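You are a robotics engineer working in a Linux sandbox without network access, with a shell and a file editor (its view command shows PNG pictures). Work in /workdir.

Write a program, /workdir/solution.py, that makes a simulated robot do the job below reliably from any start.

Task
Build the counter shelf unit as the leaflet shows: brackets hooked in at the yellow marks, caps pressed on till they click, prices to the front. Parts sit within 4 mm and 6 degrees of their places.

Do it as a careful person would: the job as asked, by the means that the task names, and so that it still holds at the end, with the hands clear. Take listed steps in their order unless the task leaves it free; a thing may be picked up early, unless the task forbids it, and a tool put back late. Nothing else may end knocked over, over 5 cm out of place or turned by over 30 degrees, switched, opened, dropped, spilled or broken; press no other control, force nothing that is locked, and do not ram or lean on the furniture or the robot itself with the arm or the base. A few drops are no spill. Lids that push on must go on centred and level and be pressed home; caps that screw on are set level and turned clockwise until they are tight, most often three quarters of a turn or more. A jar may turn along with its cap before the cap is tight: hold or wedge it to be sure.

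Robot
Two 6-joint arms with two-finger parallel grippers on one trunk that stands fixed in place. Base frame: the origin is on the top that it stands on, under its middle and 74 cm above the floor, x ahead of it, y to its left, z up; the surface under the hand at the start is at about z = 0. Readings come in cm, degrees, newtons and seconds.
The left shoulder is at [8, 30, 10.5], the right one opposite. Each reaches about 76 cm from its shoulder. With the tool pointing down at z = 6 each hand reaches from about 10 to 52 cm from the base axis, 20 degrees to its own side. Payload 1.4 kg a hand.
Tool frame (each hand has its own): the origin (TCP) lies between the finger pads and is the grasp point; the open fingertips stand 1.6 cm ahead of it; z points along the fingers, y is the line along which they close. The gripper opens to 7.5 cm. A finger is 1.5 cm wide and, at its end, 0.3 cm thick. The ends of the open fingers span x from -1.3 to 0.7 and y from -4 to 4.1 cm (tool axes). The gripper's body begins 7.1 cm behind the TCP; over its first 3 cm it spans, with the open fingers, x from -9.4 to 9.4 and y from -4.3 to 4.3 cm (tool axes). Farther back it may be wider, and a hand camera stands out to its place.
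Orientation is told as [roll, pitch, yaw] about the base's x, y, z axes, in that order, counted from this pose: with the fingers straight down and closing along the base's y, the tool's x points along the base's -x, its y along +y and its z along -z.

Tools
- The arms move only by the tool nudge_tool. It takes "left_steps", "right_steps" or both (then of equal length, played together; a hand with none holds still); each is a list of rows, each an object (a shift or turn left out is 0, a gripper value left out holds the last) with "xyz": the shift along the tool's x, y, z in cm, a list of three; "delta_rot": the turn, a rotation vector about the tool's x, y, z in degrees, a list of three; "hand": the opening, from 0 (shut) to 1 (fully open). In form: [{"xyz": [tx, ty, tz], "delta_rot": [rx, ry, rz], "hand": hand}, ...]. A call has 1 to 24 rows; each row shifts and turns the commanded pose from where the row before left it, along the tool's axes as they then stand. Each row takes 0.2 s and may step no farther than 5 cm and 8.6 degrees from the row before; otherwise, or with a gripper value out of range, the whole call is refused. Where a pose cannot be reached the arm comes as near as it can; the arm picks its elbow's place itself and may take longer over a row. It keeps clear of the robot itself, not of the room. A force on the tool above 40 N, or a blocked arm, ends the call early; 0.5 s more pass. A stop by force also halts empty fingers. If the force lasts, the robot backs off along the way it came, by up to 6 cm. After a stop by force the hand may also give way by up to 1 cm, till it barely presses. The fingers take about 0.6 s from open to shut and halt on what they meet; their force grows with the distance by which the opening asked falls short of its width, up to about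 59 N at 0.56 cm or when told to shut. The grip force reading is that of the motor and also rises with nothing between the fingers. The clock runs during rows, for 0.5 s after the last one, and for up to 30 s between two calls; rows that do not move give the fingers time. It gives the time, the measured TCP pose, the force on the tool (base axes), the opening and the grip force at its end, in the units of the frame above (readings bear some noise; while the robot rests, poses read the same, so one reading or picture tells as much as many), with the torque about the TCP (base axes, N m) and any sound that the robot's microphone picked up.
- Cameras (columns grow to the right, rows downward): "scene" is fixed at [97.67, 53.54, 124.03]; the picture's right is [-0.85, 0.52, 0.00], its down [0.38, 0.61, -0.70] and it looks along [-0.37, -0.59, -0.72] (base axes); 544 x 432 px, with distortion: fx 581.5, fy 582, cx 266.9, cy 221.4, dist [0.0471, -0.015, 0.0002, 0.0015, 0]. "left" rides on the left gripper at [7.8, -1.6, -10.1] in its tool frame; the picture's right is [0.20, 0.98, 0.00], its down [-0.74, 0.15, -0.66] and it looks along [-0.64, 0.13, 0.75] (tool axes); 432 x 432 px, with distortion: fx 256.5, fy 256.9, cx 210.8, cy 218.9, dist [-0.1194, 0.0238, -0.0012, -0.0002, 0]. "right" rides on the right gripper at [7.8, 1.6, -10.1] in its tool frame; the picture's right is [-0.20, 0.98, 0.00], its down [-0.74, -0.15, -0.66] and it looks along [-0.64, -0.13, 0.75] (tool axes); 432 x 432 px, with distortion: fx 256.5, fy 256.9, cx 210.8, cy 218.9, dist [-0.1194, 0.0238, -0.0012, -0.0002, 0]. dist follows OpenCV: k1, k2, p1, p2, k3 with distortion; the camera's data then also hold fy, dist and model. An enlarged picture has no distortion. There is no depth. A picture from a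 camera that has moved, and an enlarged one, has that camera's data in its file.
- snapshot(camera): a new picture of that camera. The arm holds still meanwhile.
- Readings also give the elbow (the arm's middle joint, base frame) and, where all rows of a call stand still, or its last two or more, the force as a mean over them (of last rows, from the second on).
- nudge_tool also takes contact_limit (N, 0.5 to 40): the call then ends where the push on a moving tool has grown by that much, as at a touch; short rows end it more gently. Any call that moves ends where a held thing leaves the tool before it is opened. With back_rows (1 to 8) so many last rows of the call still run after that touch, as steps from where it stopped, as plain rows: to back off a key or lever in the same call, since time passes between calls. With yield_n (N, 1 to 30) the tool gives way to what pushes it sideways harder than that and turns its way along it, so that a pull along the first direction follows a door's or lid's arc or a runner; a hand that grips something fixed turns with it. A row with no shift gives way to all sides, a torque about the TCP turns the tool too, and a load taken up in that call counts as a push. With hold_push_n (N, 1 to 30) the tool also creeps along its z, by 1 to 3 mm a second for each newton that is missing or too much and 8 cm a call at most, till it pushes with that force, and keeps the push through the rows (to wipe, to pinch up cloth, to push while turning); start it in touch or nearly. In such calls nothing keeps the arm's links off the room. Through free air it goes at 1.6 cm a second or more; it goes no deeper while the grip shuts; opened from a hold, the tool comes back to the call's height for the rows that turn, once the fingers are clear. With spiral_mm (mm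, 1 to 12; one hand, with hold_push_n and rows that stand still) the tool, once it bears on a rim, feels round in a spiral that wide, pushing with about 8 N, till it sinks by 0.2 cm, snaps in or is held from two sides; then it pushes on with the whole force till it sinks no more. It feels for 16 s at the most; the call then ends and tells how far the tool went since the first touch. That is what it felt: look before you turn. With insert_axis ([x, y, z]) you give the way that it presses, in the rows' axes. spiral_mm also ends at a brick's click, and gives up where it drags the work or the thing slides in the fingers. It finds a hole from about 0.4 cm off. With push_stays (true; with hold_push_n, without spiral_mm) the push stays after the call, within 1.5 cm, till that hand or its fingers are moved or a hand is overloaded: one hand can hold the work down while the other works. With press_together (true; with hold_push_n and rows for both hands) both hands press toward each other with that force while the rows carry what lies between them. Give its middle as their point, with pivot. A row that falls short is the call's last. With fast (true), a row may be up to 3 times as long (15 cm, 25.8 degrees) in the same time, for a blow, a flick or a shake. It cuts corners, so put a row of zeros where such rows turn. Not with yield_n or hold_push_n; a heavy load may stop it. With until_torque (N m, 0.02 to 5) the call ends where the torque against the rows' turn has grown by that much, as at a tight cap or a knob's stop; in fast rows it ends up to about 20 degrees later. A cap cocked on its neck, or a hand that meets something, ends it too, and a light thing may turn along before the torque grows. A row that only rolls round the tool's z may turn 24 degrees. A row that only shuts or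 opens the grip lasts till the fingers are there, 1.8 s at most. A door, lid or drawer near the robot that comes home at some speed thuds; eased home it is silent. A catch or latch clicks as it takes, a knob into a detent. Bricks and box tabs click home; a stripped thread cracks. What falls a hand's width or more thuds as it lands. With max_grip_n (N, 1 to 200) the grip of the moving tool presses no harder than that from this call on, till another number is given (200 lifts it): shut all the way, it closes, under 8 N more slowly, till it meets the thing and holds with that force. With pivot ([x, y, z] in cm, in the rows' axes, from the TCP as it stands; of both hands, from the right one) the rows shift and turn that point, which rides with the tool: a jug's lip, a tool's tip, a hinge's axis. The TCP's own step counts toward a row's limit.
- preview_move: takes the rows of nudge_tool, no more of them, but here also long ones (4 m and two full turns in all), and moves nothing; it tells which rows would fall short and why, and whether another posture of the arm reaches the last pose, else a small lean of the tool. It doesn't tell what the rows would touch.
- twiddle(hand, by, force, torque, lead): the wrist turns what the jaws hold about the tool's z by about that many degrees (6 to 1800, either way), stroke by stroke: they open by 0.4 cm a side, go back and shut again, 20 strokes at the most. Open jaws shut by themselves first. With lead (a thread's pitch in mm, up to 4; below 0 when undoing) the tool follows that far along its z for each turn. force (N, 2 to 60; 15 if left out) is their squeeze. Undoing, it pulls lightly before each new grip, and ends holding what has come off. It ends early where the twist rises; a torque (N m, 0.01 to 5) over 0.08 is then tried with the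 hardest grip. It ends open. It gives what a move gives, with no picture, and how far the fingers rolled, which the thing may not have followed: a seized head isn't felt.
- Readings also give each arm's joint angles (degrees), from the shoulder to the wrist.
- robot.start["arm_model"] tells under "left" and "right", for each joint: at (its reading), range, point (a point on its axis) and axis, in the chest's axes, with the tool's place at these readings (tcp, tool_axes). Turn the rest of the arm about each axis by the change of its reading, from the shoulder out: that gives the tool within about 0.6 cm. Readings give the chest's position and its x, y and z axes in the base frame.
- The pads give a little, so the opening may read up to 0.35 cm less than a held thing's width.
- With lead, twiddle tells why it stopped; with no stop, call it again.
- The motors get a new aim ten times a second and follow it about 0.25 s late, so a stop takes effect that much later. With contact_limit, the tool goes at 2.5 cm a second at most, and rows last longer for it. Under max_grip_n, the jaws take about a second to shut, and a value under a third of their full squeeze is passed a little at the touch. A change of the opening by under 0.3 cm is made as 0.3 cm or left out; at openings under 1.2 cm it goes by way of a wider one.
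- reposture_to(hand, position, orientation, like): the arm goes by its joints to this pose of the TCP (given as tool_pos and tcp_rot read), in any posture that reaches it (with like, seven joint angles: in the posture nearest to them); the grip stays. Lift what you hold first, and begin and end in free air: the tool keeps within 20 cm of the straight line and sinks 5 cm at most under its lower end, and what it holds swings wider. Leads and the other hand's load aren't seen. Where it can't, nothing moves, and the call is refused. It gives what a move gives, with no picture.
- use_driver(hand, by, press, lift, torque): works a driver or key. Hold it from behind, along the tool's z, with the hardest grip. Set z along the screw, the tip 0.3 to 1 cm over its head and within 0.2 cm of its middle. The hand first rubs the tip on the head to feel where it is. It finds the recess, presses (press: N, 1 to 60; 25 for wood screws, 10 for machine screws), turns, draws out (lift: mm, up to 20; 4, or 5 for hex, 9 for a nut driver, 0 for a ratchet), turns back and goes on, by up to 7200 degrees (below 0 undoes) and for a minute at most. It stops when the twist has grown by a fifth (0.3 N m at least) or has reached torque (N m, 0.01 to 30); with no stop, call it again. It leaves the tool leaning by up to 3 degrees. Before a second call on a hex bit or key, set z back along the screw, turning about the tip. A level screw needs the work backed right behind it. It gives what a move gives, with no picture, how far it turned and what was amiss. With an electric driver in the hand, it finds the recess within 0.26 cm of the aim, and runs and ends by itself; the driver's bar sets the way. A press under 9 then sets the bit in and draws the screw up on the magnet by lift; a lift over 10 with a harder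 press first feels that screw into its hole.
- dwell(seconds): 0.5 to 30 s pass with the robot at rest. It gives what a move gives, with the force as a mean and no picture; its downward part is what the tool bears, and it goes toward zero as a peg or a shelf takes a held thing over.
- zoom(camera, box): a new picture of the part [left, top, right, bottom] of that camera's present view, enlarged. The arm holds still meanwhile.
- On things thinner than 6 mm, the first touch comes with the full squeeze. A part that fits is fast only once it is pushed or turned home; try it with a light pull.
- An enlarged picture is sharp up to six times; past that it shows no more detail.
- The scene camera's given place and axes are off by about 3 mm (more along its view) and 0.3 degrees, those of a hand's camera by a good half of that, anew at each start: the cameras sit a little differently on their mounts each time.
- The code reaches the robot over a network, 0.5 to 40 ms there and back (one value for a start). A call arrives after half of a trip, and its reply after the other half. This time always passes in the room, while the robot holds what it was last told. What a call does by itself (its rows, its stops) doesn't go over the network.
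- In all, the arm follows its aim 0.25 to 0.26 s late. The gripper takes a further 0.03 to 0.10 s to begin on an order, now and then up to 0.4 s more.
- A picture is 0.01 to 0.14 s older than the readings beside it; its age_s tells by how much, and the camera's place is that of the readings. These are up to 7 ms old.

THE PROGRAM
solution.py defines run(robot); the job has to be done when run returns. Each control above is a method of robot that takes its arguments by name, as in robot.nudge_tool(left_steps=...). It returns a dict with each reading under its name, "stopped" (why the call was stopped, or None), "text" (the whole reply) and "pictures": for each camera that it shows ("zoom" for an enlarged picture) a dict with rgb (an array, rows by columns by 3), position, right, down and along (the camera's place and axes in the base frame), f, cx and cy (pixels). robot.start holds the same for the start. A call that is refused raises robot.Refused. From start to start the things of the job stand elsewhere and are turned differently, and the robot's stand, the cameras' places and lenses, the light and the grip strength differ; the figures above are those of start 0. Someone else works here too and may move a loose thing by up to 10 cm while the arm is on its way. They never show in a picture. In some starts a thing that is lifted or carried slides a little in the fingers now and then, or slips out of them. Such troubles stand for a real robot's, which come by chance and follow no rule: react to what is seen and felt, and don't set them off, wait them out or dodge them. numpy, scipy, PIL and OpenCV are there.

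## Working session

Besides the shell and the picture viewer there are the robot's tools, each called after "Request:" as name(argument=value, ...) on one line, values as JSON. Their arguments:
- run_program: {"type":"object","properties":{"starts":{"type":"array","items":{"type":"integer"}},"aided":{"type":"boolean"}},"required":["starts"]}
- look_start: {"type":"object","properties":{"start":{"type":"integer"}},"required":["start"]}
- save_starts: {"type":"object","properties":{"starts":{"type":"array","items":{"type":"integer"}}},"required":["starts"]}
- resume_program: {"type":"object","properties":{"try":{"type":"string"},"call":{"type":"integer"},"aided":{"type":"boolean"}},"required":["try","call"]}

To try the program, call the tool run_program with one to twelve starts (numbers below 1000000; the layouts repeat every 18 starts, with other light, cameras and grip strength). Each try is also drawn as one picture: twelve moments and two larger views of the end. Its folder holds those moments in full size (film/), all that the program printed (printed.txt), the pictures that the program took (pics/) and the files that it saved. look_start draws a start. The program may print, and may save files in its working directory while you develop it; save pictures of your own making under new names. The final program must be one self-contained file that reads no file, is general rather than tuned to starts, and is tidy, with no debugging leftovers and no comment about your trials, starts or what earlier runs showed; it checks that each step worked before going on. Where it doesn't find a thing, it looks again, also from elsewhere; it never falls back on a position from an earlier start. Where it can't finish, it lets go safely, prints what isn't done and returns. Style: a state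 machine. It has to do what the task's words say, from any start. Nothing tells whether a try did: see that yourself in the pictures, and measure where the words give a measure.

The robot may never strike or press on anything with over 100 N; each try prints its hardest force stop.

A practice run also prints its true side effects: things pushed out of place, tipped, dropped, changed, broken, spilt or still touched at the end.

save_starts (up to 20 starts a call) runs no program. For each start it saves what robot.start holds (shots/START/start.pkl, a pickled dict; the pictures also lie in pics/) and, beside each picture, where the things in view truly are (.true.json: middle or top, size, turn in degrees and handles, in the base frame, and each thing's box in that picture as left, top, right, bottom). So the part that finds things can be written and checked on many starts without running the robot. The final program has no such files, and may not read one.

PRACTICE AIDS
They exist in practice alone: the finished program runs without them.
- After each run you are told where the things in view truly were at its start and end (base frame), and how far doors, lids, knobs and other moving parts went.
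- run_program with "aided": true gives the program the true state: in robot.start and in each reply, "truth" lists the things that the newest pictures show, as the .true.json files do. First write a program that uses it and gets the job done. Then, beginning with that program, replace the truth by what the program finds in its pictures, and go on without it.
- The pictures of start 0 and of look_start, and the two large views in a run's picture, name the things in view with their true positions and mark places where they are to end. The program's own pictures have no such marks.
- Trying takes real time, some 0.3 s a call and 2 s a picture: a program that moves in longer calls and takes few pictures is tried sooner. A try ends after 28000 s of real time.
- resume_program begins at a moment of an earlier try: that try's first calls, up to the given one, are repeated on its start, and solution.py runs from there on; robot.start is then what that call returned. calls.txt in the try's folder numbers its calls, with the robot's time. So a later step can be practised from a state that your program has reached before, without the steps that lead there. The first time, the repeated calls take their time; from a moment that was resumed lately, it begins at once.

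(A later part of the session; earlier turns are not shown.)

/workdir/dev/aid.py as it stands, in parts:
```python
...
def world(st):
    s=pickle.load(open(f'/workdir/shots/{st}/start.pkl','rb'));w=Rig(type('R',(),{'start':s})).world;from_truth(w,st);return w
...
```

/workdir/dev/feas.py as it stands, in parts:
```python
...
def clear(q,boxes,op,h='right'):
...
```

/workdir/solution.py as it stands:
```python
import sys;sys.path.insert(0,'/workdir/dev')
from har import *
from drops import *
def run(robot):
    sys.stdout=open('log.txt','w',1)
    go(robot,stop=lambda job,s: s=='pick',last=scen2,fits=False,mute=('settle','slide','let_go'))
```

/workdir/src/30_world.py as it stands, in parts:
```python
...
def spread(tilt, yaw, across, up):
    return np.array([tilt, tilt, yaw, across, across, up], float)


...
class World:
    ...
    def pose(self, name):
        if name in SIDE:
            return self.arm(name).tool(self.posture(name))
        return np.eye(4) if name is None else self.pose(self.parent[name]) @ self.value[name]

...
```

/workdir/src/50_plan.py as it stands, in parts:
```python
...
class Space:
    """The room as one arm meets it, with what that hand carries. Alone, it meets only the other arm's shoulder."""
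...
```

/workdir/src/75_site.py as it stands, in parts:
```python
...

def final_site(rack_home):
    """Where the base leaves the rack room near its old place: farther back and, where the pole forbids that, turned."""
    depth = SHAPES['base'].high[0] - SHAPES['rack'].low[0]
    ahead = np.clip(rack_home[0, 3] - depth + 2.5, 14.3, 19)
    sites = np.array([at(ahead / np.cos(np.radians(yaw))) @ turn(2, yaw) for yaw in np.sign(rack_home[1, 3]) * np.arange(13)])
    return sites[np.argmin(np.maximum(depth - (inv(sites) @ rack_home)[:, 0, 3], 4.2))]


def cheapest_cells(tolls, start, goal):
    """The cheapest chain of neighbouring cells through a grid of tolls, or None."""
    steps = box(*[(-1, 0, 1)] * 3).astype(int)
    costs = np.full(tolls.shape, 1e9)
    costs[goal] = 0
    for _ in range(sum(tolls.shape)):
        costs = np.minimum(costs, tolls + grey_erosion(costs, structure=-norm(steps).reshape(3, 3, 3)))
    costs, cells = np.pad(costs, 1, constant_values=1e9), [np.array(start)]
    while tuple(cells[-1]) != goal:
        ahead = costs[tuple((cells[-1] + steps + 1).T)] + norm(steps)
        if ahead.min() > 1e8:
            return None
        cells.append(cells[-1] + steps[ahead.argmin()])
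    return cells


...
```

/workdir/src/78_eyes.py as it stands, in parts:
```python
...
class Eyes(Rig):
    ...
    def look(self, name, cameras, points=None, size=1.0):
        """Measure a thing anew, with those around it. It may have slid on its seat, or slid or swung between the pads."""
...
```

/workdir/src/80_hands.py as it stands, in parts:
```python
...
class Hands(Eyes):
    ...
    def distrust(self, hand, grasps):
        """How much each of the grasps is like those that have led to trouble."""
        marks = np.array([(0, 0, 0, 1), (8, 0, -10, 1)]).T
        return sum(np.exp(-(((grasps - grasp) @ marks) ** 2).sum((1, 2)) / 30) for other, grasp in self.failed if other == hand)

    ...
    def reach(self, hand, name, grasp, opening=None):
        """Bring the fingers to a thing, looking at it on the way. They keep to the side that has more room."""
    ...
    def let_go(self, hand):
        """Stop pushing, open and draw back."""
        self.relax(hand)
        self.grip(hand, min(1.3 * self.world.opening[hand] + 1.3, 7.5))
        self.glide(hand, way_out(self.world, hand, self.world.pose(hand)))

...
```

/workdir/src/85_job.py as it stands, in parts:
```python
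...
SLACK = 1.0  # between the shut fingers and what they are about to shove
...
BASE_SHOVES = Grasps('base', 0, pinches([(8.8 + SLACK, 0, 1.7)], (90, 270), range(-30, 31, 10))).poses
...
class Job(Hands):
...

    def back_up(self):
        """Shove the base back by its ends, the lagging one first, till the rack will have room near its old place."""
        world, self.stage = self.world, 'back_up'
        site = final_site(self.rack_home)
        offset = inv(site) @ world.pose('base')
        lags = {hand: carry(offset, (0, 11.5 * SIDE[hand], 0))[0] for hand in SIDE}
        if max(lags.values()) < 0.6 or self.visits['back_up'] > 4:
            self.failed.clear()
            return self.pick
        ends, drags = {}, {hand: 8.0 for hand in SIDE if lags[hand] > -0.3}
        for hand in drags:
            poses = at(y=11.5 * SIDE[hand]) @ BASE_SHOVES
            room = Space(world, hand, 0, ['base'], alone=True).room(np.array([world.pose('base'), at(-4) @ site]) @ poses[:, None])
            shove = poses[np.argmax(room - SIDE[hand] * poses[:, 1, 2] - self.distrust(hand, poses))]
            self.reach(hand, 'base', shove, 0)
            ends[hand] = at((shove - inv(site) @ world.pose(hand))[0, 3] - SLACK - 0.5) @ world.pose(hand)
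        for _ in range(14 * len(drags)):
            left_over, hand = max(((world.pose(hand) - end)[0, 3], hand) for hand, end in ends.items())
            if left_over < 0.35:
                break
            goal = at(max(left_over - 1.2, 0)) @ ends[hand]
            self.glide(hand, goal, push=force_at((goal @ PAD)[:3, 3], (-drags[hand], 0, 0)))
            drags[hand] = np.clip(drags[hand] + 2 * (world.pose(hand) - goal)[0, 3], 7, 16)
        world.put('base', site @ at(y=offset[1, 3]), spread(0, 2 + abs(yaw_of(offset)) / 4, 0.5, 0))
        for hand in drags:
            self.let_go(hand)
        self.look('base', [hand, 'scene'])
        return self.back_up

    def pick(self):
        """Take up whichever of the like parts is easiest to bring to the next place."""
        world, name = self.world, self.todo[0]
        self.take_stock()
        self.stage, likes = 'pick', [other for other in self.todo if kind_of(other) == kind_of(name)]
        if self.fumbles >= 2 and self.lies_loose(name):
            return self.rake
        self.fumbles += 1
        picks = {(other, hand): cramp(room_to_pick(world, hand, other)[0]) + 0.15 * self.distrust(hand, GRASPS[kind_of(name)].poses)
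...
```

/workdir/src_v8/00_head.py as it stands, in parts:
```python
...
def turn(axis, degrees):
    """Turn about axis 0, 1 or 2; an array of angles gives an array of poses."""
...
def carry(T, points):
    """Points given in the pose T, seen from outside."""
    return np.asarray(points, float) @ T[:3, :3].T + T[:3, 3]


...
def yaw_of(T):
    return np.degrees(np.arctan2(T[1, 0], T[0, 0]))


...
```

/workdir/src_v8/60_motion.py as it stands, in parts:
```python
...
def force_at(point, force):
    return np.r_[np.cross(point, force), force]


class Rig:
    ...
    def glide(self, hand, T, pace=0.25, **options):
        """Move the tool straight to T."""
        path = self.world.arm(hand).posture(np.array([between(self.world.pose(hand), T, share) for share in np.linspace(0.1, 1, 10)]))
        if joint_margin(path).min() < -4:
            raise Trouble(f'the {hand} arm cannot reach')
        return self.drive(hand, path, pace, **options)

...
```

```bash
cd /workdir; for d in runs/077*; do echo "## $d"; sed -n '/== .*back_up/,$p' $d/log.txt | grep -E "^(==|Base|back_up|FAILED)|reach (l|r)[a-z]+ base|!" | cut -c1-120; done; sed -n '/== .*back_up/,$p' runs/077_start1088/log.txt | grep -E "gl .* back_up|see" | cut -c1-100 | head -50
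```

```text
## runs/077_start1052
== 165 back_up ['upright 1'] t254 cpu47
  reach right base [ -6.24 -11.5    3.7    0.    90.    20.  ] [ 32.   5. 122.  42. -18. -55.]
  reach left base [ -6.24  11.5    3.7    0.    90.   -10.  ] [ -24.   12.  119.   50.    9. -110.]
== 219 back_up ['upright 1'] t326 cpu49
== 219 pick ['upright 1'] t326 cpu49
Base (14.8 0.1 -14.3) site (14.6 0.0 -12.0) back 5.510538140099101 rack off 4.732142190991588
## runs/077_start1070
== 184 back_up ['upright 1'] t272 cpu47
  reach right base [ -6.24 -11.5    3.7    0.    90.    30.  ] [ 27.   7. 122.  38. -29. -63.]
back_up: the right fingers do not get to the base
== 194 recover ['upright 1'] t288 cpu48
== 199 back_up ['upright 1'] t297 cpu48
  reach right base [ -6.24 -11.5    3.7    0.    90.    30.  ] [ 27.   7. 122.  38. -29. -63.]
  reach left base [ -6.24  11.5    3.7    0.   270.    10.  ] [-36.  17. 108.  53.   8.  54.]
back_up: the base is not where it was thought to be
== 251 recover ['upright 1'] t367 cpu52
== 258 back_up ['upright 1'] t378 cpu52
  reach right base [ -6.24 -11.5    3.7    0.    90.    20.  ] [ 34.   1. 126.  40. -17. -50.]
  reach left base [ -6.24  11.5    3.7    0.    90.   -10.  ] [ -25.   12.  118.   51.   10. -106.]
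  ! 293 None ["right hand out of reach, approached as far as the arm can: row 2 (row 2: the arm would meet the robot's b
back_up: the right arm stopped: out of reach
== 294 recover ['upright 1'] t424 cpu54
== 306 back_up ['upright 1'] t442 cpu55
  reach right base [ -6.24 -11.5    3.7    0.    90.     0.  ] [ 49.   6. 122.  53.  -2. -31.]
  reach left base [ -6.24  11.5    3.7    0.    90.   -20.  ] [ -24.    8.  127.   45.   20. -100.]
== 342 back_up ['upright 1'] t489 cpu58
== 342 pick ['upright 1'] t489 cpu58
Base (14.7 -0.1 -11.5) site (14.6 0.0 -12.0) back 5.615633708543411 rack off 4.847010971809095
## runs/077_start1085
== 184 back_up ['upright 1'] t272 cpu46
  reach right base [ -6.24 -11.5    3.7    0.    90.    30.  ] [ 28.   2. 127.  34. -24. -54.]
  reach left base [ -6.24  11.5    3.7    0.   270.     0.  ] [-43.  22. 102.  56.   0.  50.]
back_up: the base is not where it was thought to be
== 240 recover ['upright 1'] t345 cpu51
== 247 back_up ['upright 1'] t358 cpu52
  reach right base [ -6.24 -11.5    3.7    0.    90.    30.  ] [ 33.  -6. 135.  33. -24. -51.]
  reach left base [ -6.24  11.5    3.7    0.   270.   -20.  ] [-56.  30.  98.  69. -11.  33.]
  ! 264 None ['left hand out of reach, approached as far as the arm can: row 4 (row 4: the arm would meet the other arm;
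back_up: the left arm stopped: out of reach
== 265 recover ['upright 1'] t381 cpu53
== 274 back_up ['upright 1'] t400 cpu54
  reach right base [ -6.24 -11.5    3.7    0.    90.    30.  ] [ 33.  -6. 135.  33. -23. -51.]
  reach left base [ -6.24  11.5    3.7    0.   270.   -10.  ] [-53.  21. 106.  60.  -6.  37.]
== 314 back_up ['upright 1'] t451 cpu57
== 314 pick ['upright 1'] t451 cpu57
Base (14.4 -0.7 -0.3) site (14.3 0.0 -1.0) back 5.559119832168641 rack off 4.724687120428008
## runs/077_start1088
== 154 back_up ['upright 1'] t243 cpu47
  reach right base [ -6.24 -11.5    3.7    0.    90.    20.  ] [ 33.   6. 122.  42. -18. -55.]
  reach left base [ -6.24  11.5    3.7    0.   270.    10.  ] [-38.  18. 108.  54.   9.  56.]
== 206 back_up ['upright 1'] t310 cpu49
== 206 pick ['upright 1'] t310 cpu49
Base (15.1 0.3 -11.9) site (14.6 0.0 -12.0) back 5.9468223020800774 rack off 5.168243758917679
## runs/077_start1089
== 148 back_up ['upright 1'] t228 cpu44
  reach right base [ -6.24 -11.5    3.7    0.    90.    30.  ] [ 25.   7. 122.  39. -28. -64.]
  reach left base [ -6.24  11.5    3.7    0.   270.     0.  ] [-43.  21. 103.  55.   1.  48.]
== 204 back_up ['upright 1'] t301 cpu46
  reach right base [ -6.24 -11.5    3.7    0.    90.    30.  ] [ 29.  -1. 130.  37. -27. -60.]
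  reach left base [ -6.24  11.5    3.7    0.   270.    10.  ] [-43.   8. 118.  46.   8.  45.]
== 239 back_up ['upright 1'] t339 cpu48
== 239 pick ['upright 1'] t339 cpu48
Base (18.1 -0.9 0.1) site (18.1 0.0 0.0) back 9.336349431992012 rack off 2.8728118690276645
  see 159 base 95/98 moved -0.06 0.32 0.03 -0.01 -0.03 -0.01
  see 161 base 98/98 moved 0.05 -0.25 0.06 -0.03 -0.01 0.01
  see 167 base 95/97 moved 0.44 -0.15 -0.45 0.04 0.17 -0.02
  see 169 base 96/95 moved -0.12 -0.12 0.25 0.01 0.01 0.02
   gl 171 back_up r err 0.07 -0.17 -0.18 | -0.07 0.99 0.29 F [ 8. -1.  1.] [-8.  0.  0.]
   gl 172 back_up r err 1.17 -0.17 -0.17 | -0.30 -2.10 0.52 F [11. -2. -1.] [-8.1  0.   0. ]
   gl 173 back_up r err 0.90 -0.23 -0.11 | -0.32 -1.72 0.29 F [10. -2. -0.] [-10.5   0.    0. ]
   gl 174 back_up r err 0.73 -0.35 -0.08 | -0.60 -1.56 0.33 F [12. -4.  0.] [-12.3   0.    0. ]
   gl 175 back_up r err -1.95 -0.96 -0.04 | -1.89 4.52 -0.32 F [10. -4.  9.] [-13.8   0.    0. ]
   gl 176 back_up l err -0.32 0.46 -0.36 | 0.39 1.46 -0.01 F [8. 1. 0.] [-8.  0.  0.]
   gl 177 back_up r err 1.07 -0.96 0.03 | -2.26 -2.11 -1.55 F [12. -5.  3.] [-9.9  0.   0. ]
   gl 178 back_up r err 0.91 -0.94 0.06 | -2.08 -2.03 -1.48 F [12. -6.  2.] [-12.   0.   0.]
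   gl 179 back_up r err 0.94 -0.96 0.08 | -2.09 -1.82 -1.75 F [14. -5.  3.] [-13.8   0.    0. ]
   gl 180 back_up l err 0.78 0.32 -0.09 | 0.53 -1.78 -0.36 F [9. 1. 1.] [-7.4  0.   0. ]
   gl 181 back_up l err 0.72 0.32 0.06 | 0.38 -1.53 -0.10 F [10.  2.  0.] [-8.9  0.   0. ]
   gl 182 back_up r err 0.41 -0.84 0.19 | -1.71 -0.49 -1.56 F [14. -5.  6.] [-15.7   0.    0. ]
   gl 183 back_up l err 0.68 0.10 0.27 | -0.20 -1.66 -0.28 F [10.  2.  3.] [-10.4   0.    0. ]
   gl 184 back_up l err 0.67 0.05 0.42 | -0.04 -1.84 -0.52 F [12.  2.  4.] [-11.7   0.    0. ]
   gl 185 back_up r err 0.36 -0.70 0.25 | -1.22 -0.30 -1.42 F [15. -5.  3.] [-16.   0.   0.]
   gl 186 back_up l err 0.70 -0.13 0.53 | -0.59 -1.52 -0.47 F [12.  1.  6.] [-13.1   0.    0. ]
   gl 187 back_up l err 0.68 -0.10 0.58 | -0.60 -1.43 -0.50 F [14.  1.  6.] [-14.5   0.    0. ]
   gl 188 back_up l err 0.61 -0.09 0.58 | -0.35 -1.45 -0.56 F [14.  1.  6.] [-15.8   0.    0. ]
   gl 189 back_up l err 0.57 -0.08 0.59 | -0.52 -1.58 -0.49 F [16.  1.  8.] [-16.   0.   0.]
   gl 190 back_up l err 0.56 -0.06 0.59 | -0.34 -1.67 -0.56 F [13.  1.  6.] [-16.   0.   0.]
   gl 191 back_up l err 0.51 -0.08 0.60 | -0.30 -1.63 -0.55 F [14.  1.  5.] [-16.   0.   0.]
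   gl 192 back_up l err 0.51 -0.08 0.60 | -0.30 -1.63 -0.55 F [13.  0.  6.] [-16.   0.   0.]
   gl 193 back_up l err 0.50 -0.10 0.60 | -0.23 -1.69 -0.53 F [14.  2.  6.] [-16.   0.   0.]
   gl 194 back_up l err 0.49 -0.12 0.59 | -0.24 -1.67 -0.57 F [13.  1.  4.] [-16.   0.   0.]
   gl 195 back_up l err 0.50 -0.10 0.59 | -0.17 -1.73 -0.56 F [13. -0.  6.] [-16.   0.   0.]
   gl 196 back_up l err 0.49 -0.12 0.59 | -0.24 -1.67 -0.57 F [14.  2.  6.] [-16.   0.   0.]
   gl 197 back_up l err 0.47 -0.13 0.59 | -0.21 -1.68 -0.62 F [14.  0.  5.] [-16.   0.   0.]
   gl 198 back_up l err 0.49 -0.11 0.59 | -0.23 -1.67 -0.56 F [13.  1.  6.] [-16.   0.   0.]
  see 206 base 98/95 moved 0.14 -0.12 0.05 0.44 -0.57 -0.03
```

```bash
cd /workdir && for s in 1070:199:251 1085:184:240 1089:148:204; do IFS=: read a b c <<< $s; ./lr 077_start$a $b $c 200 | grep -E "gl .* back_up|see|Truth" | awk '/ gl /{printf "%s%s/%s ", $4,$6,$(NF-2);next}{print}' | tail -n +5; done;  grep -A4 -E "^== (251|240) recover" runs/077_start{1070,1085}/log.txt -h | cut -c1-150; grep -h -A3 "search 2[45]" runs/077_start{1070,1085}/log.txt | cut -c1-150
```

```text
r0.40/-8. r0.84/-8.8 r0.91/-10.5 r0.73/-12.3 r0.73/-13.8 r0.38/-15.2 r0.73/-16. r0.78/-16. r0.96/-16. r1.15/-16. r1.15/-16. r1.19/-16. r1.18/-16. r1.11/-16. r1.19/-16. r1.18/-16. r1.16/-16. r1.19/-16. r1.17/-16. r1.09/-16. r1.19/-16. r1.16/-16. r1.20/-16. r1.17/-16. r1.20/-16. r1.19/-16. r1.19/-16. r1.20/-16.  see 251 base 40/93 39/93 41/93 41/93 FAILED
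Truth 251 base in None off by -5.3 1.6 -0.1 at 20.2, -0.3, 2.6 tilt 0
l0.14/-8. r-0.27/-8. l0.93/-8.3 l0.65/-10.1 l0.64/-11.4 l0.78/-12.7 r0.76/-7.5 r0.84/-9. l0.58/-14.3 r0.72/-10.7 r0.94/-12.1 l0.59/-15.4 r0.74/-14. r0.83/-15.4 l0.64/-16. r0.81/-16. r1.12/-16. r1.16/-16. r1.18/-16. r1.20/-16. r1.15/-16. r1.16/-16. l0.94/-16. r1.12/-16. r1.14/-16. r1.19/-16. r1.19/-16. r1.18/-16.  see 240 base 47/97 44/97 44/97 46/97 FAILED
Truth 240 base in None off by -2.9 0.1 -0.1 at 17.2, -0.7, 2.6 tilt 0
l-0.13/-8. r-0.07/-8. l1.14/-7.7 l0.92/-10. r0.92/-7.9 r0.82/-9.7 l0.44/-11.9 r0.41/-11.4 r0.85/-12.2 l0.66/-12.7 r0.69/-13.9 l0.47/-14.1 r0.65/-15.3 r0.81/-16. r0.78/-16. r0.77/-16. r0.78/-16. r0.77/-16. r0.77/-16. r0.76/-16. r0.74/-16. r0.73/-16. r0.74/-16. r0.71/-16. r0.72/-16. r0.71/-16. r0.71/-16. r0.71/-16.  see 204 base 95/99 moved -0.09 -0.72 0.62 0.69 0.12 0.04
== 251 recover ['upright 1'] t367 cpu52
  search 258 scene base 95 99 (20.3 -0.4 -6.5)
== 258 back_up ['upright 1'] t378 cpu52
  reach right base [ -6.24 -11.5    3.7    0.    90.    20.  ] [ 34.   1. 126.  40. -17. -50.]
  grip 259 right 0.0 39.2
--
== 240 recover ['upright 1'] t345 cpu51
  search 247 scene base 96 97 (17.2 -0.8 -0.0)
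== 247 back_up ['upright 1'] t358 cpu52
  reach right base [ -6.24 -11.5    3.7    0.    90.    30.  ] [ 33.  -6. 135.  33. -24. -51.]
  grip 248 right 0.0 45.9
  search 258 scene base 95 99 (20.3 -0.4 -6.5)
== 258 back_up ['upright 1'] t378 cpu52
  reach right base [ -6.24 -11.5    3.7    0.    90.    20.  ] [ 34.   1. 126.  40. -17. -50.]
  grip 259 right 0.0 39.2
--
  search 24 scene leaflet 96 99 (14.9 -79.0 0.3)
== 29 calibrate ['upright 1'] t8 cpu27
  see 34 right camera 57 97 moved 1.76 1.21 -0.03 0.22 0.35 -0.05
  see 62 left camera 86 86 86 moved 0.11 -0.03 -0.35 -0.08 0.04 0.06
--
  search 247 scene base 96 97 (17.2 -0.8 -0.0)
== 247 back_up ['upright 1'] t358 cpu52
  reach right base [ -6.24 -11.5    3.7    0.    90.    30.  ] [ 33.  -6. 135.  33. -24. -51.]
  grip 248 right 0.0 45.9
```

```bash
cd /workdir && cat > /tmp/e.py <<'EOF'
import sys
sys.path.insert(0,'/workdir/dev')
from ed import sub
s=open('src/75_site.py').read()
a=s.index("def final_site");b=s.index("def cheapest_cells")
s=s[:a]+'''def crowding(sites, rack_home):
    """How far the base, at each of these sites, keeps the rack from its old place."""
    return SHAPES['base'].high[0] - SHAPES['rack'].low[0] - (inv(sites) @ rack_home)[..., 0, 3]


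def final_site(rack_home):
    """Where the base leaves the rack room near its old place: farther back and, where the pole forbids that, turned."""
    ahead = np.clip(2.5 - crowding(at(), rack_home), 14.1, 19)
    sites = np.array([at(ahead / np.cos(np.radians(yaw))) @ turn(2, yaw) for yaw in np.sign(rack_home[1, 3]) * np.arange(13)])
    return sites[np.argmin(np.maximum(crowding(sites, rack_home), 4.2))]


'''+s[b:]
open('src/75_site.py','w').write(s)
s=open('src/85_job.py').read()
a=s.index("    def back_up(self):");b=s.index("    def pick(self):")
s=s[:a]+'''    def back_up(self):
        """Shove the base back by its two ends in turn, till the rack will have room near its old place."""
        world, self.stage = self.world, 'back_up'
        site, leeway = final_site(self.rack_home), 0.3 if crowding(world.pose('base'), self.rack_home) > 4.7 else 0.8
        offset = inv(site) @ world.pose('base')
        lags = {hand: carry(offset, (0, 11.5 * SIDE[hand], 0))[0] for hand in SIDE}
        if max(lags.values()) < 1.5 and np.mean(list(lags.values())) < leeway or self.visits['back_up'] > 4:
            self.failed.clear()
            return self.pick
        ends, drags = {}, {hand: 8.0 for hand in SIDE if lags[hand] > -0.3}
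        for hand in drags:
            poses = at(y=11.5 * SIDE[hand]) @ BASE_SHOVES
            room = Space(world, hand, 0, ['base'], alone=True).room(np.array([world.pose('base'), at(-4) @ site]) @ poses[:, None])
            shove = poses[np.argmax(room - SIDE[hand] * poses[:, 1, 2] - self.distrust(hand, poses))]
            self.reach(hand, 'base', shove, 0)
            lags[hand] = (inv(site) @ world.pose(hand) - shove)[0, 3] + SLACK + 0.5  # the fingers give a little
            ends[hand] = at(-lags[hand]) @ world.pose(hand)
        for hand in list(drags) * 16:
            if lags[hand] > 0.2:
                stride = 1.2 if lags[hand] > max(lags.values()) - 1.5 else 0.4
                goal = at(max(lags[hand] - stride, 0)) @ ends[hand]
                self.glide(hand, goal, push=force_at((goal @ PAD)[:3, 3], (-drags[hand], 0, 0)))
                drags[hand] = np.clip(drags[hand] + 2 * (world.pose(hand) - goal)[0, 3], 7, 16)
                lags[hand] = (world.pose(hand) - ends[hand])[0, 3]
        guess = site @ at(np.mean(list(lags.values())), offset[1, 3]) @ turn(2, np.degrees((lags['right'] - lags['left']) / 23))
        world.put('base', guess, spread(0, 2, 0.5, 0))
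        for hand in drags:
            self.let_go(hand)
        self.look('base', [hand, 'scene'])
        return self.back_up

'''+s[b:]
open('src/85_job.py','w').write(s)
EOF
python /tmp/e.py; ./build; python -c "
import solution as s
for x,y in ((29.3,-10.5),(30.8,-14.8),(31.5,-10),(36.5,0),(41.5,-10)): T=s.final_site(s.at(x,y));print(T[0,3].round(2),round(s.yaw_of(T)),s.crowding(T,s.at(x,y)).round(2))"
./sol "stop=lambda job,s: s=='pick',last=scen2,fits=False,mute=('settle','slide','let_go')" "from drops import *"; ls runs/077_start{1070,1085,1088}/c*backup*
```

```text
2252 solution.py
14.42 -12 4.24
14.1 -1 4.03
14.1 0 3.58
18.02 0 2.5
19.0 0 -1.52
runs/077_start1070/c184_10_backup.pkl
runs/077_start1070/c199_12_backup.pkl
runs/077_start1070/c258_14_backup.pkl
runs/077_start1070/c306_16_backup.pkl
runs/077_start1070/c342_17_backup.pkl
runs/077_start1085/c184_12_backup.pkl
runs/077_start1085/c247_14_backup.pkl
runs/077_start1085/c274_16_backup.pkl
runs/077_start1085/c314_17_backup.pkl
runs/077_start1088/c154_9_backup.pkl
runs/077_start1088/c206_10_backup.pkl
```

Request:
run_program(starts=[1070,1085,1052], aided=true)

```text
start 1070: the program ran to its end; ended at 395 s after 279 calls; force stops 0; side effects: none; picture: runs/078_start1070/film.png
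truly, at the start (base frame, cm): shelf unit base middle [22.8, -36.5, 2.6], turned 90.0 degrees; slotted upright middle [31.5, -2.4, 13.9], turned 89.0 degrees; slotted upright middle [21.5, -2.1, 13.9], turned 89.0 degrees; back panel middle [29.1, -19.4, 3.9], turned 179.0 degrees; back panel middle [29.1, -16.1, 3.9], turned 179.0 degrees; back panel middle [29.2, -12.8, 3.9], turned 179.0 degrees; shelf bracket middle [40.9, -48.2, 3.5], turned 90.0 degrees; shelf bracket middle [40.9, -44.0, 3.5], turned 90.0 degrees; small shelf middle [31.3, -71.7, 2.3], turned 180.0 degrees; price rail middle [29.3, -9.5, 1.7], turned 179.0 degrees; shelf bracket middle [40.9, -39.8, 3.5], turned 90.0 degrees; shelf bracket middle [40.9, -35.6, 3.5], turned 90.0 degrees; small shelf middle [31.4, -59.3, 2.3], turned 180.0 degrees; price rail middle [29.4, -6.3, 1.7], turned 179.0 degrees; post cap middle [34.4, -31.1, 1.3], turned -73.0 degrees; post cap middle [38.9, -25.5, 1.3], turned 90.0 degrees
truly, at the end (base frame, cm): shelf unit base middle [14.4, 0.5, 2.6], turned 78.0 degrees; slotted upright middle [48.2, -1.6, 13.9], turned 96.0 degrees; slotted upright middle [38.2, -2.6, 13.9], turned 96.0 degrees; back panel middle [48.0, -18.8, 3.9], turned -174.0 degrees; back panel middle [47.6, -15.5, 3.9], turned -174.0 degrees; back panel middle [47.3, -12.2, 3.9], turned -174.0 degrees; shelf bracket middle [40.9, -48.2, 3.5], turned 90.0 degrees; shelf bracket middle [40.9, -44.0, 3.5], turned 90.0 degrees; small shelf middle [31.3, -71.7, 2.3], turned 180.0 degrees; price rail middle [47.0, -9.0, 1.7], turned -174.0 degrees; shelf bracket middle [40.9, -39.8, 3.5], turned 90.0 degrees; shelf bracket middle [40.9, -35.6, 3.5], turned 90.0 degrees; small shelf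 middle [31.4, -59.3, 2.3], turned 180.0 degrees; price rail middle [46.6, -5.8, 1.7], turned -174.0 degrees; post cap middle [34.4, -31.1, 1.3], turned -73.0 degrees; post cap middle [38.9, -25.5, 1.3], turned 90.0 degrees

start 1085: the program ran to its end; ended at 430 s after 304 calls; force stops 0; side effects: none; picture: runs/078_start1085/film.png
truly, at the start (base frame, cm): shelf unit base middle [22.8, -41.5, 2.6], turned 90.0 degrees; slotted upright middle [32.9, -6.6, 13.9], turned 90.0 degrees; slotted upright middle [22.9, -6.5, 13.9], turned 90.0 degrees; back panel middle [30.8, -23.6, 3.9], turned 180.0 degrees; back panel middle [30.8, -20.3, 3.9], turned 180.0 degrees; back panel middle [30.8, -17.0, 3.9], turned 180.0 degrees; shelf bracket middle [41.2, -52.7, 3.5], turned 87.0 degrees; shelf bracket middle [41.4, -48.6, 3.5], turned 87.0 degrees; small shelf middle [31.5, -76.7, 2.3], turned 180.0 degrees; price rail middle [30.8, -13.7, 1.7], turned 180.0 degrees; shelf bracket middle [41.6, -44.4, 3.5], turned 87.0 degrees; shelf bracket middle [41.9, -40.2, 3.5], turned 87.0 degrees; small shelf middle [31.5, -64.3, 2.3], turned -180.0 degrees; price rail middle [30.8, -10.5, 1.7], turned 180.0 degrees; post cap middle [44.8, -35.7, 1.3], turned -141.0 degrees; post cap middle [40.4, -30.0, 1.3], turned 87.0 degrees
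truly, at the end (base frame, cm): shelf unit base middle [13.9, 0.0, 2.6], turned 88.0 degrees; slotted upright middle [48.7, -5.6, 13.9], turned 94.0 degrees; slotted upright middle [38.6, -6.2, 13.9], turned 94.0 degrees; back panel middle [47.7, -22.8, 3.9], turned -176.0 degrees; back panel middle [47.5, -19.5, 3.9], turned -176.0 degrees; back panel middle [47.2, -16.2, 3.9], turned -176.0 degrees; shelf bracket middle [41.2, -52.7, 3.5], turned 87.0 degrees; shelf bracket middle [41.4, -48.6, 3.5], turned 87.0 degrees; small shelf middle [31.5, -76.7, 2.3], turned 180.0 degrees; price rail middle [47.1, -12.9, 1.7], turned -176.0 degrees; shelf bracket middle [41.6, -44.4, 3.5], turned 87.0 degrees; shelf bracket middle [41.9, -40.2, 3.5], turned 87.0 degrees; small shelf middle [31.5, -64.3, 2.3], turned -180.0 degrees; price rail middle [46.9, -9.7, 1.7], turned -176.0 degrees; post cap middle [44.8, -35.7, 1.3], turned -141.0 degrees; post cap middle [40.4, -30.0, 1.3], turned 87.0 degrees

start 1052: the program ran to its end; ended at 379 s after 265 calls; force stops 0; side effects: none; picture: runs/078_start1052/film.png
truly, at the start (base frame, cm): shelf unit base middle [22.8, -36.5, 2.6], turned 90.0 degrees; slotted upright middle [31.5, -2.4, 13.9], turned 89.0 degrees; slotted upright middle [21.5, -2.1, 13.9], turned 89.0 degrees; back panel middle [29.1, -19.4, 3.9], turned 179.0 degrees; back panel middle [29.1, -16.1, 3.9], turned 179.0 degrees; back panel middle [29.2, -12.8, 3.9], turned 179.0 degrees; shelf bracket middle [40.9, -48.2, 3.5], turned 90.0 degrees; shelf bracket middle [40.9, -44.0, 3.5], turned 90.0 degrees; small shelf middle [31.3, -71.7, 2.3], turned 180.0 degrees; shelf bracket middle [40.9, -39.8, 3.5], turned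 90.0 degrees; shelf bracket middle [40.9, -35.6, 3.5], turned 90.0 degrees; small shelf middle [31.4, -59.3, 2.3], turned 180.0 degrees; price rail middle [29.4, -6.3, 1.7], turned 179.0 degrees; post cap middle [34.4, -31.1, 1.3], turned -73.0 degrees; post cap middle [38.9, -25.5, 1.3], turned 90.0 degrees; yellow t-shirt middle [29.2, 35.6, 3.2], its own corners (two of the hem, then the upper outer ends) [[37.1, 36.0, 0.1], [29.9, 35.2, 0.1], [24.3, 45.4, 0.1], [34.7, 27.9, 0.1]], the middle of its top edge [20.8, 37.9, 0.5], 20% lying open
truly, at the end (base frame, cm): shelf unit base middle [14.5, 0.7, 2.6], turned 79.0 degrees; slotted upright middle [45.1, -1.4, 13.9], turned 94.0 degrees; slotted upright middle [35.2, -2.2, 13.9], turned 95.0 degrees; back panel middle [44.5, -18.6, 3.9], turned -176.0 degrees; back panel middle [44.2, -15.3, 3.9], turned -176.0 degrees; back panel middle [44.0, -12.1, 3.9], turned -176.0 degrees; shelf bracket middle [40.9, -48.2, 3.5], turned 90.0 degrees; shelf bracket middle [40.9, -44.0, 3.5], turned 90.0 degrees; small shelf middle [31.3, -71.7, 2.3], turned 180.0 degrees; price rail middle [43.8, -8.8, 1.7], turned -175.0 degrees; shelf bracket middle [40.9, -39.8, 3.5], turned 90.0 degrees; shelf bracket middle [40.9, -35.6, 3.5], turned 90.0 degrees; small shelf middle [31.4, -59.3, 2.3], turned 180.0 degrees; price rail middle [43.5, -5.6, 1.7], turned -176.0 degrees; post cap middle [34.4, -31.1, 1.3], turned -73.0 degrees; post cap middle [38.9, -25.5, 1.3], turned 90.0 degrees
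```

```bash
cd /workdir; for d in runs/078*; do echo "## $d"; sed -n '/== .*back_up/,$p' $d/log.txt | tr -d "[]'" | grep -E "^(==|Base|back_up|FAILED)|gl .* back_up|!" | awk '/ gl /{printf "%s%s/%s ", $4,$6,$(NF-2);next}{print substr($0,1,120)}'; done
```

```text
## runs/078_start1052
== 164 back_up upright 1 t252 cpu43
r0.26/-8. l-0.63/-8. r0.97/-8.5 l0.32/-7. r0.80/-10.5 l0.22/-7.6 r0.73/-12.1 l0.23/-8.1 r0.62/-13.5 l0.18/-8.5 r0.23/-14.7 l0.08/-8.9 r0.47/-15.2 l0.16/-9.1 r0.54/-16. l0.13/-9.4 r0.54/-16. l0.71/-9.6 r0.55/-16. l0.62/-11.1 r0.56/-16. l0.63/-12.3 r0.56/-16. l0.65/-13.6 r0.53/-16. l0.65/-14.9 r0.55/-16. l0.48/-16. r0.58/-16. l0.13/-16. r0.97/-16. == 220 back_up upright 1 t323 cpu46
r-0.14/-8. l0.17/-8. r0.98/-7.7 l0.41/-8.3 r0.58/-9.7 l0.12/-9.2 r0.53/-10.9 r0.50/-11.9 r0.46/-12.9 r0.32/-13.8 r0.28/-14.5 r0.17/-15. == 261 back_up upright 1 t369 cpu48
== 261 pick upright 1 t369 cpu48
Base (14.4 0.8 -10.9) site (14.4 0.0 -12.0) back 5.214961069845552 rack off 4.5761928434818735
## runs/078_start1070
== 171 back_up upright 1 t260 cpu43
r0.11/-8. l-0.77/-8. r0.92/-8.2 l0.31/-7. r0.78/-10.1 l0.24/-7.6 r0.53/-11.6 l0.17/-8.1 r0.63/-12.7 l0.23/-8.4 r0.51/-14. l0.14/-8.9 r0.42/-15. l0.55/-9.2 r0.36/-15.8 l0.61/-10.3 r0.22/-16. l0.56/-11.5 r0.42/-16. l0.60/-12.6 r0.55/-16. l0.84/-13.8 r0.54/-16. l0.71/-15.5 r0.58/-16. l0.65/-16. r0.52/-16. l0.36/-16. r0.73/-16. l0.33/-16. r0.59/-16. l0.25/-16. == 232 back_up upright 1 t337 cpu46
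r0.05/-8. l0.07/-8. r0.66/-8.1 l0.60/-8.1 r0.34/-9.4 l0.49/-9.3 r0.26/-10.1 l0.38/-10.3 r0.17/-10.6 l0.35/-11.1 l0.27/-11.8 l0.25/-12.3 l0.22/-12.8 l0.21/-13.3 l0.18/-13.7 == 275 back_up upright 1 t385 cpu49
== 275 pick upright 1 t385 cpu49
Base (14.4 0.4 -12.7) site (14.4 0.0 -12.0) back 5.194415194495557 rack off 4.349961262094151
## runs/078_start1085
== 178 back_up upright 1 t255 cpu45
r0.19/-8. l0.02/-8. r0.71/-8.4 l0.90/-8. r0.74/-9.8 l0.64/-9.8 r0.46/-11.3 l0.43/-11.1 r0.53/-12.2 l0.44/-12. r0.40/-13.2 l0.40/-12.8 r0.54/-14. l0.31/-13.6 r0.27/-15.1 l0.21/-14.3 r0.39/-15.7 l0.34/-14.7 r0.41/-16. l0.57/-15.4 r0.53/-16. l0.70/-16.   ! 217 None "right hand out of reach, approached as far as the arm can: row 2 (row 2: the arm would meet the robots bod
back_up: the right arm stopped: out of reach
== 218 recover upright 1 t306 cpu47
== 230 back_up upright 1 t325 cpu48
  ! 247 None left hand out of reach, approached as far as the arm can: row 3 (row 3: the arm would meet the other arm; s
back_up: the left arm stopped: out of reach
== 248 recover upright 1 t348 cpu50
== 257 back_up upright 1 t366 cpu51
r-0.10/-8. l0.17/-8. r0.93/-7.8 l0.73/-8.3 r0.56/-9.7 l0.73/-9.8 r0.33/-10.8 l0.68/-11.3 r0.24/-11.4 l0.31/-12.6 r-0.04/-11.9 l0.25/-13.2 l0.20/-13.7 l0.08/-14.1 == 300 back_up upright 1 t419 cpu53
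== 300 pick upright 1 t419 cpu53
Base (13.9 0.0 -1.5) site (14.1 0.0 -1.0) back 5.120174726467765 rack off 4.007538834415559
```

```bash
cd /workdir && ./build && rm -rf src_v9 && cp -r src src_v9 && python -c "import solution" && awk 'length>140' solution.py | wc -l; (python -m pyflakes solution.py 2>&1 | head -5); grep -n "hunt(" solution.py; grep -n "fumbles\|face_on\|touch_down" solution.py
```

```text
2252 solution.py
python3.13: No module named pyflakes
1618:    def hunt(self, name, views, span, least):
1654:            if unmoved or self.hunt(name, views, span, least):
1297:        self.face_on = self.rows[:, 3] != 0
1739:    def touch_down(self, hand):
1881:        self.fumbles = 0  # tries in a row to pick a part up from where it lies
2004:        if self.fumbles >= 2 and self.lies_loose(name):
2006:        self.fumbles += 1
2024:        if self.lies_loose(name) and self.outlook.grasps.face_on[k]:
2025:            self.touch_down(hand)
2034:        self.fumbles = 0
2039:        world, name, self.fumbles = self.world, self.todo[0], 0
```

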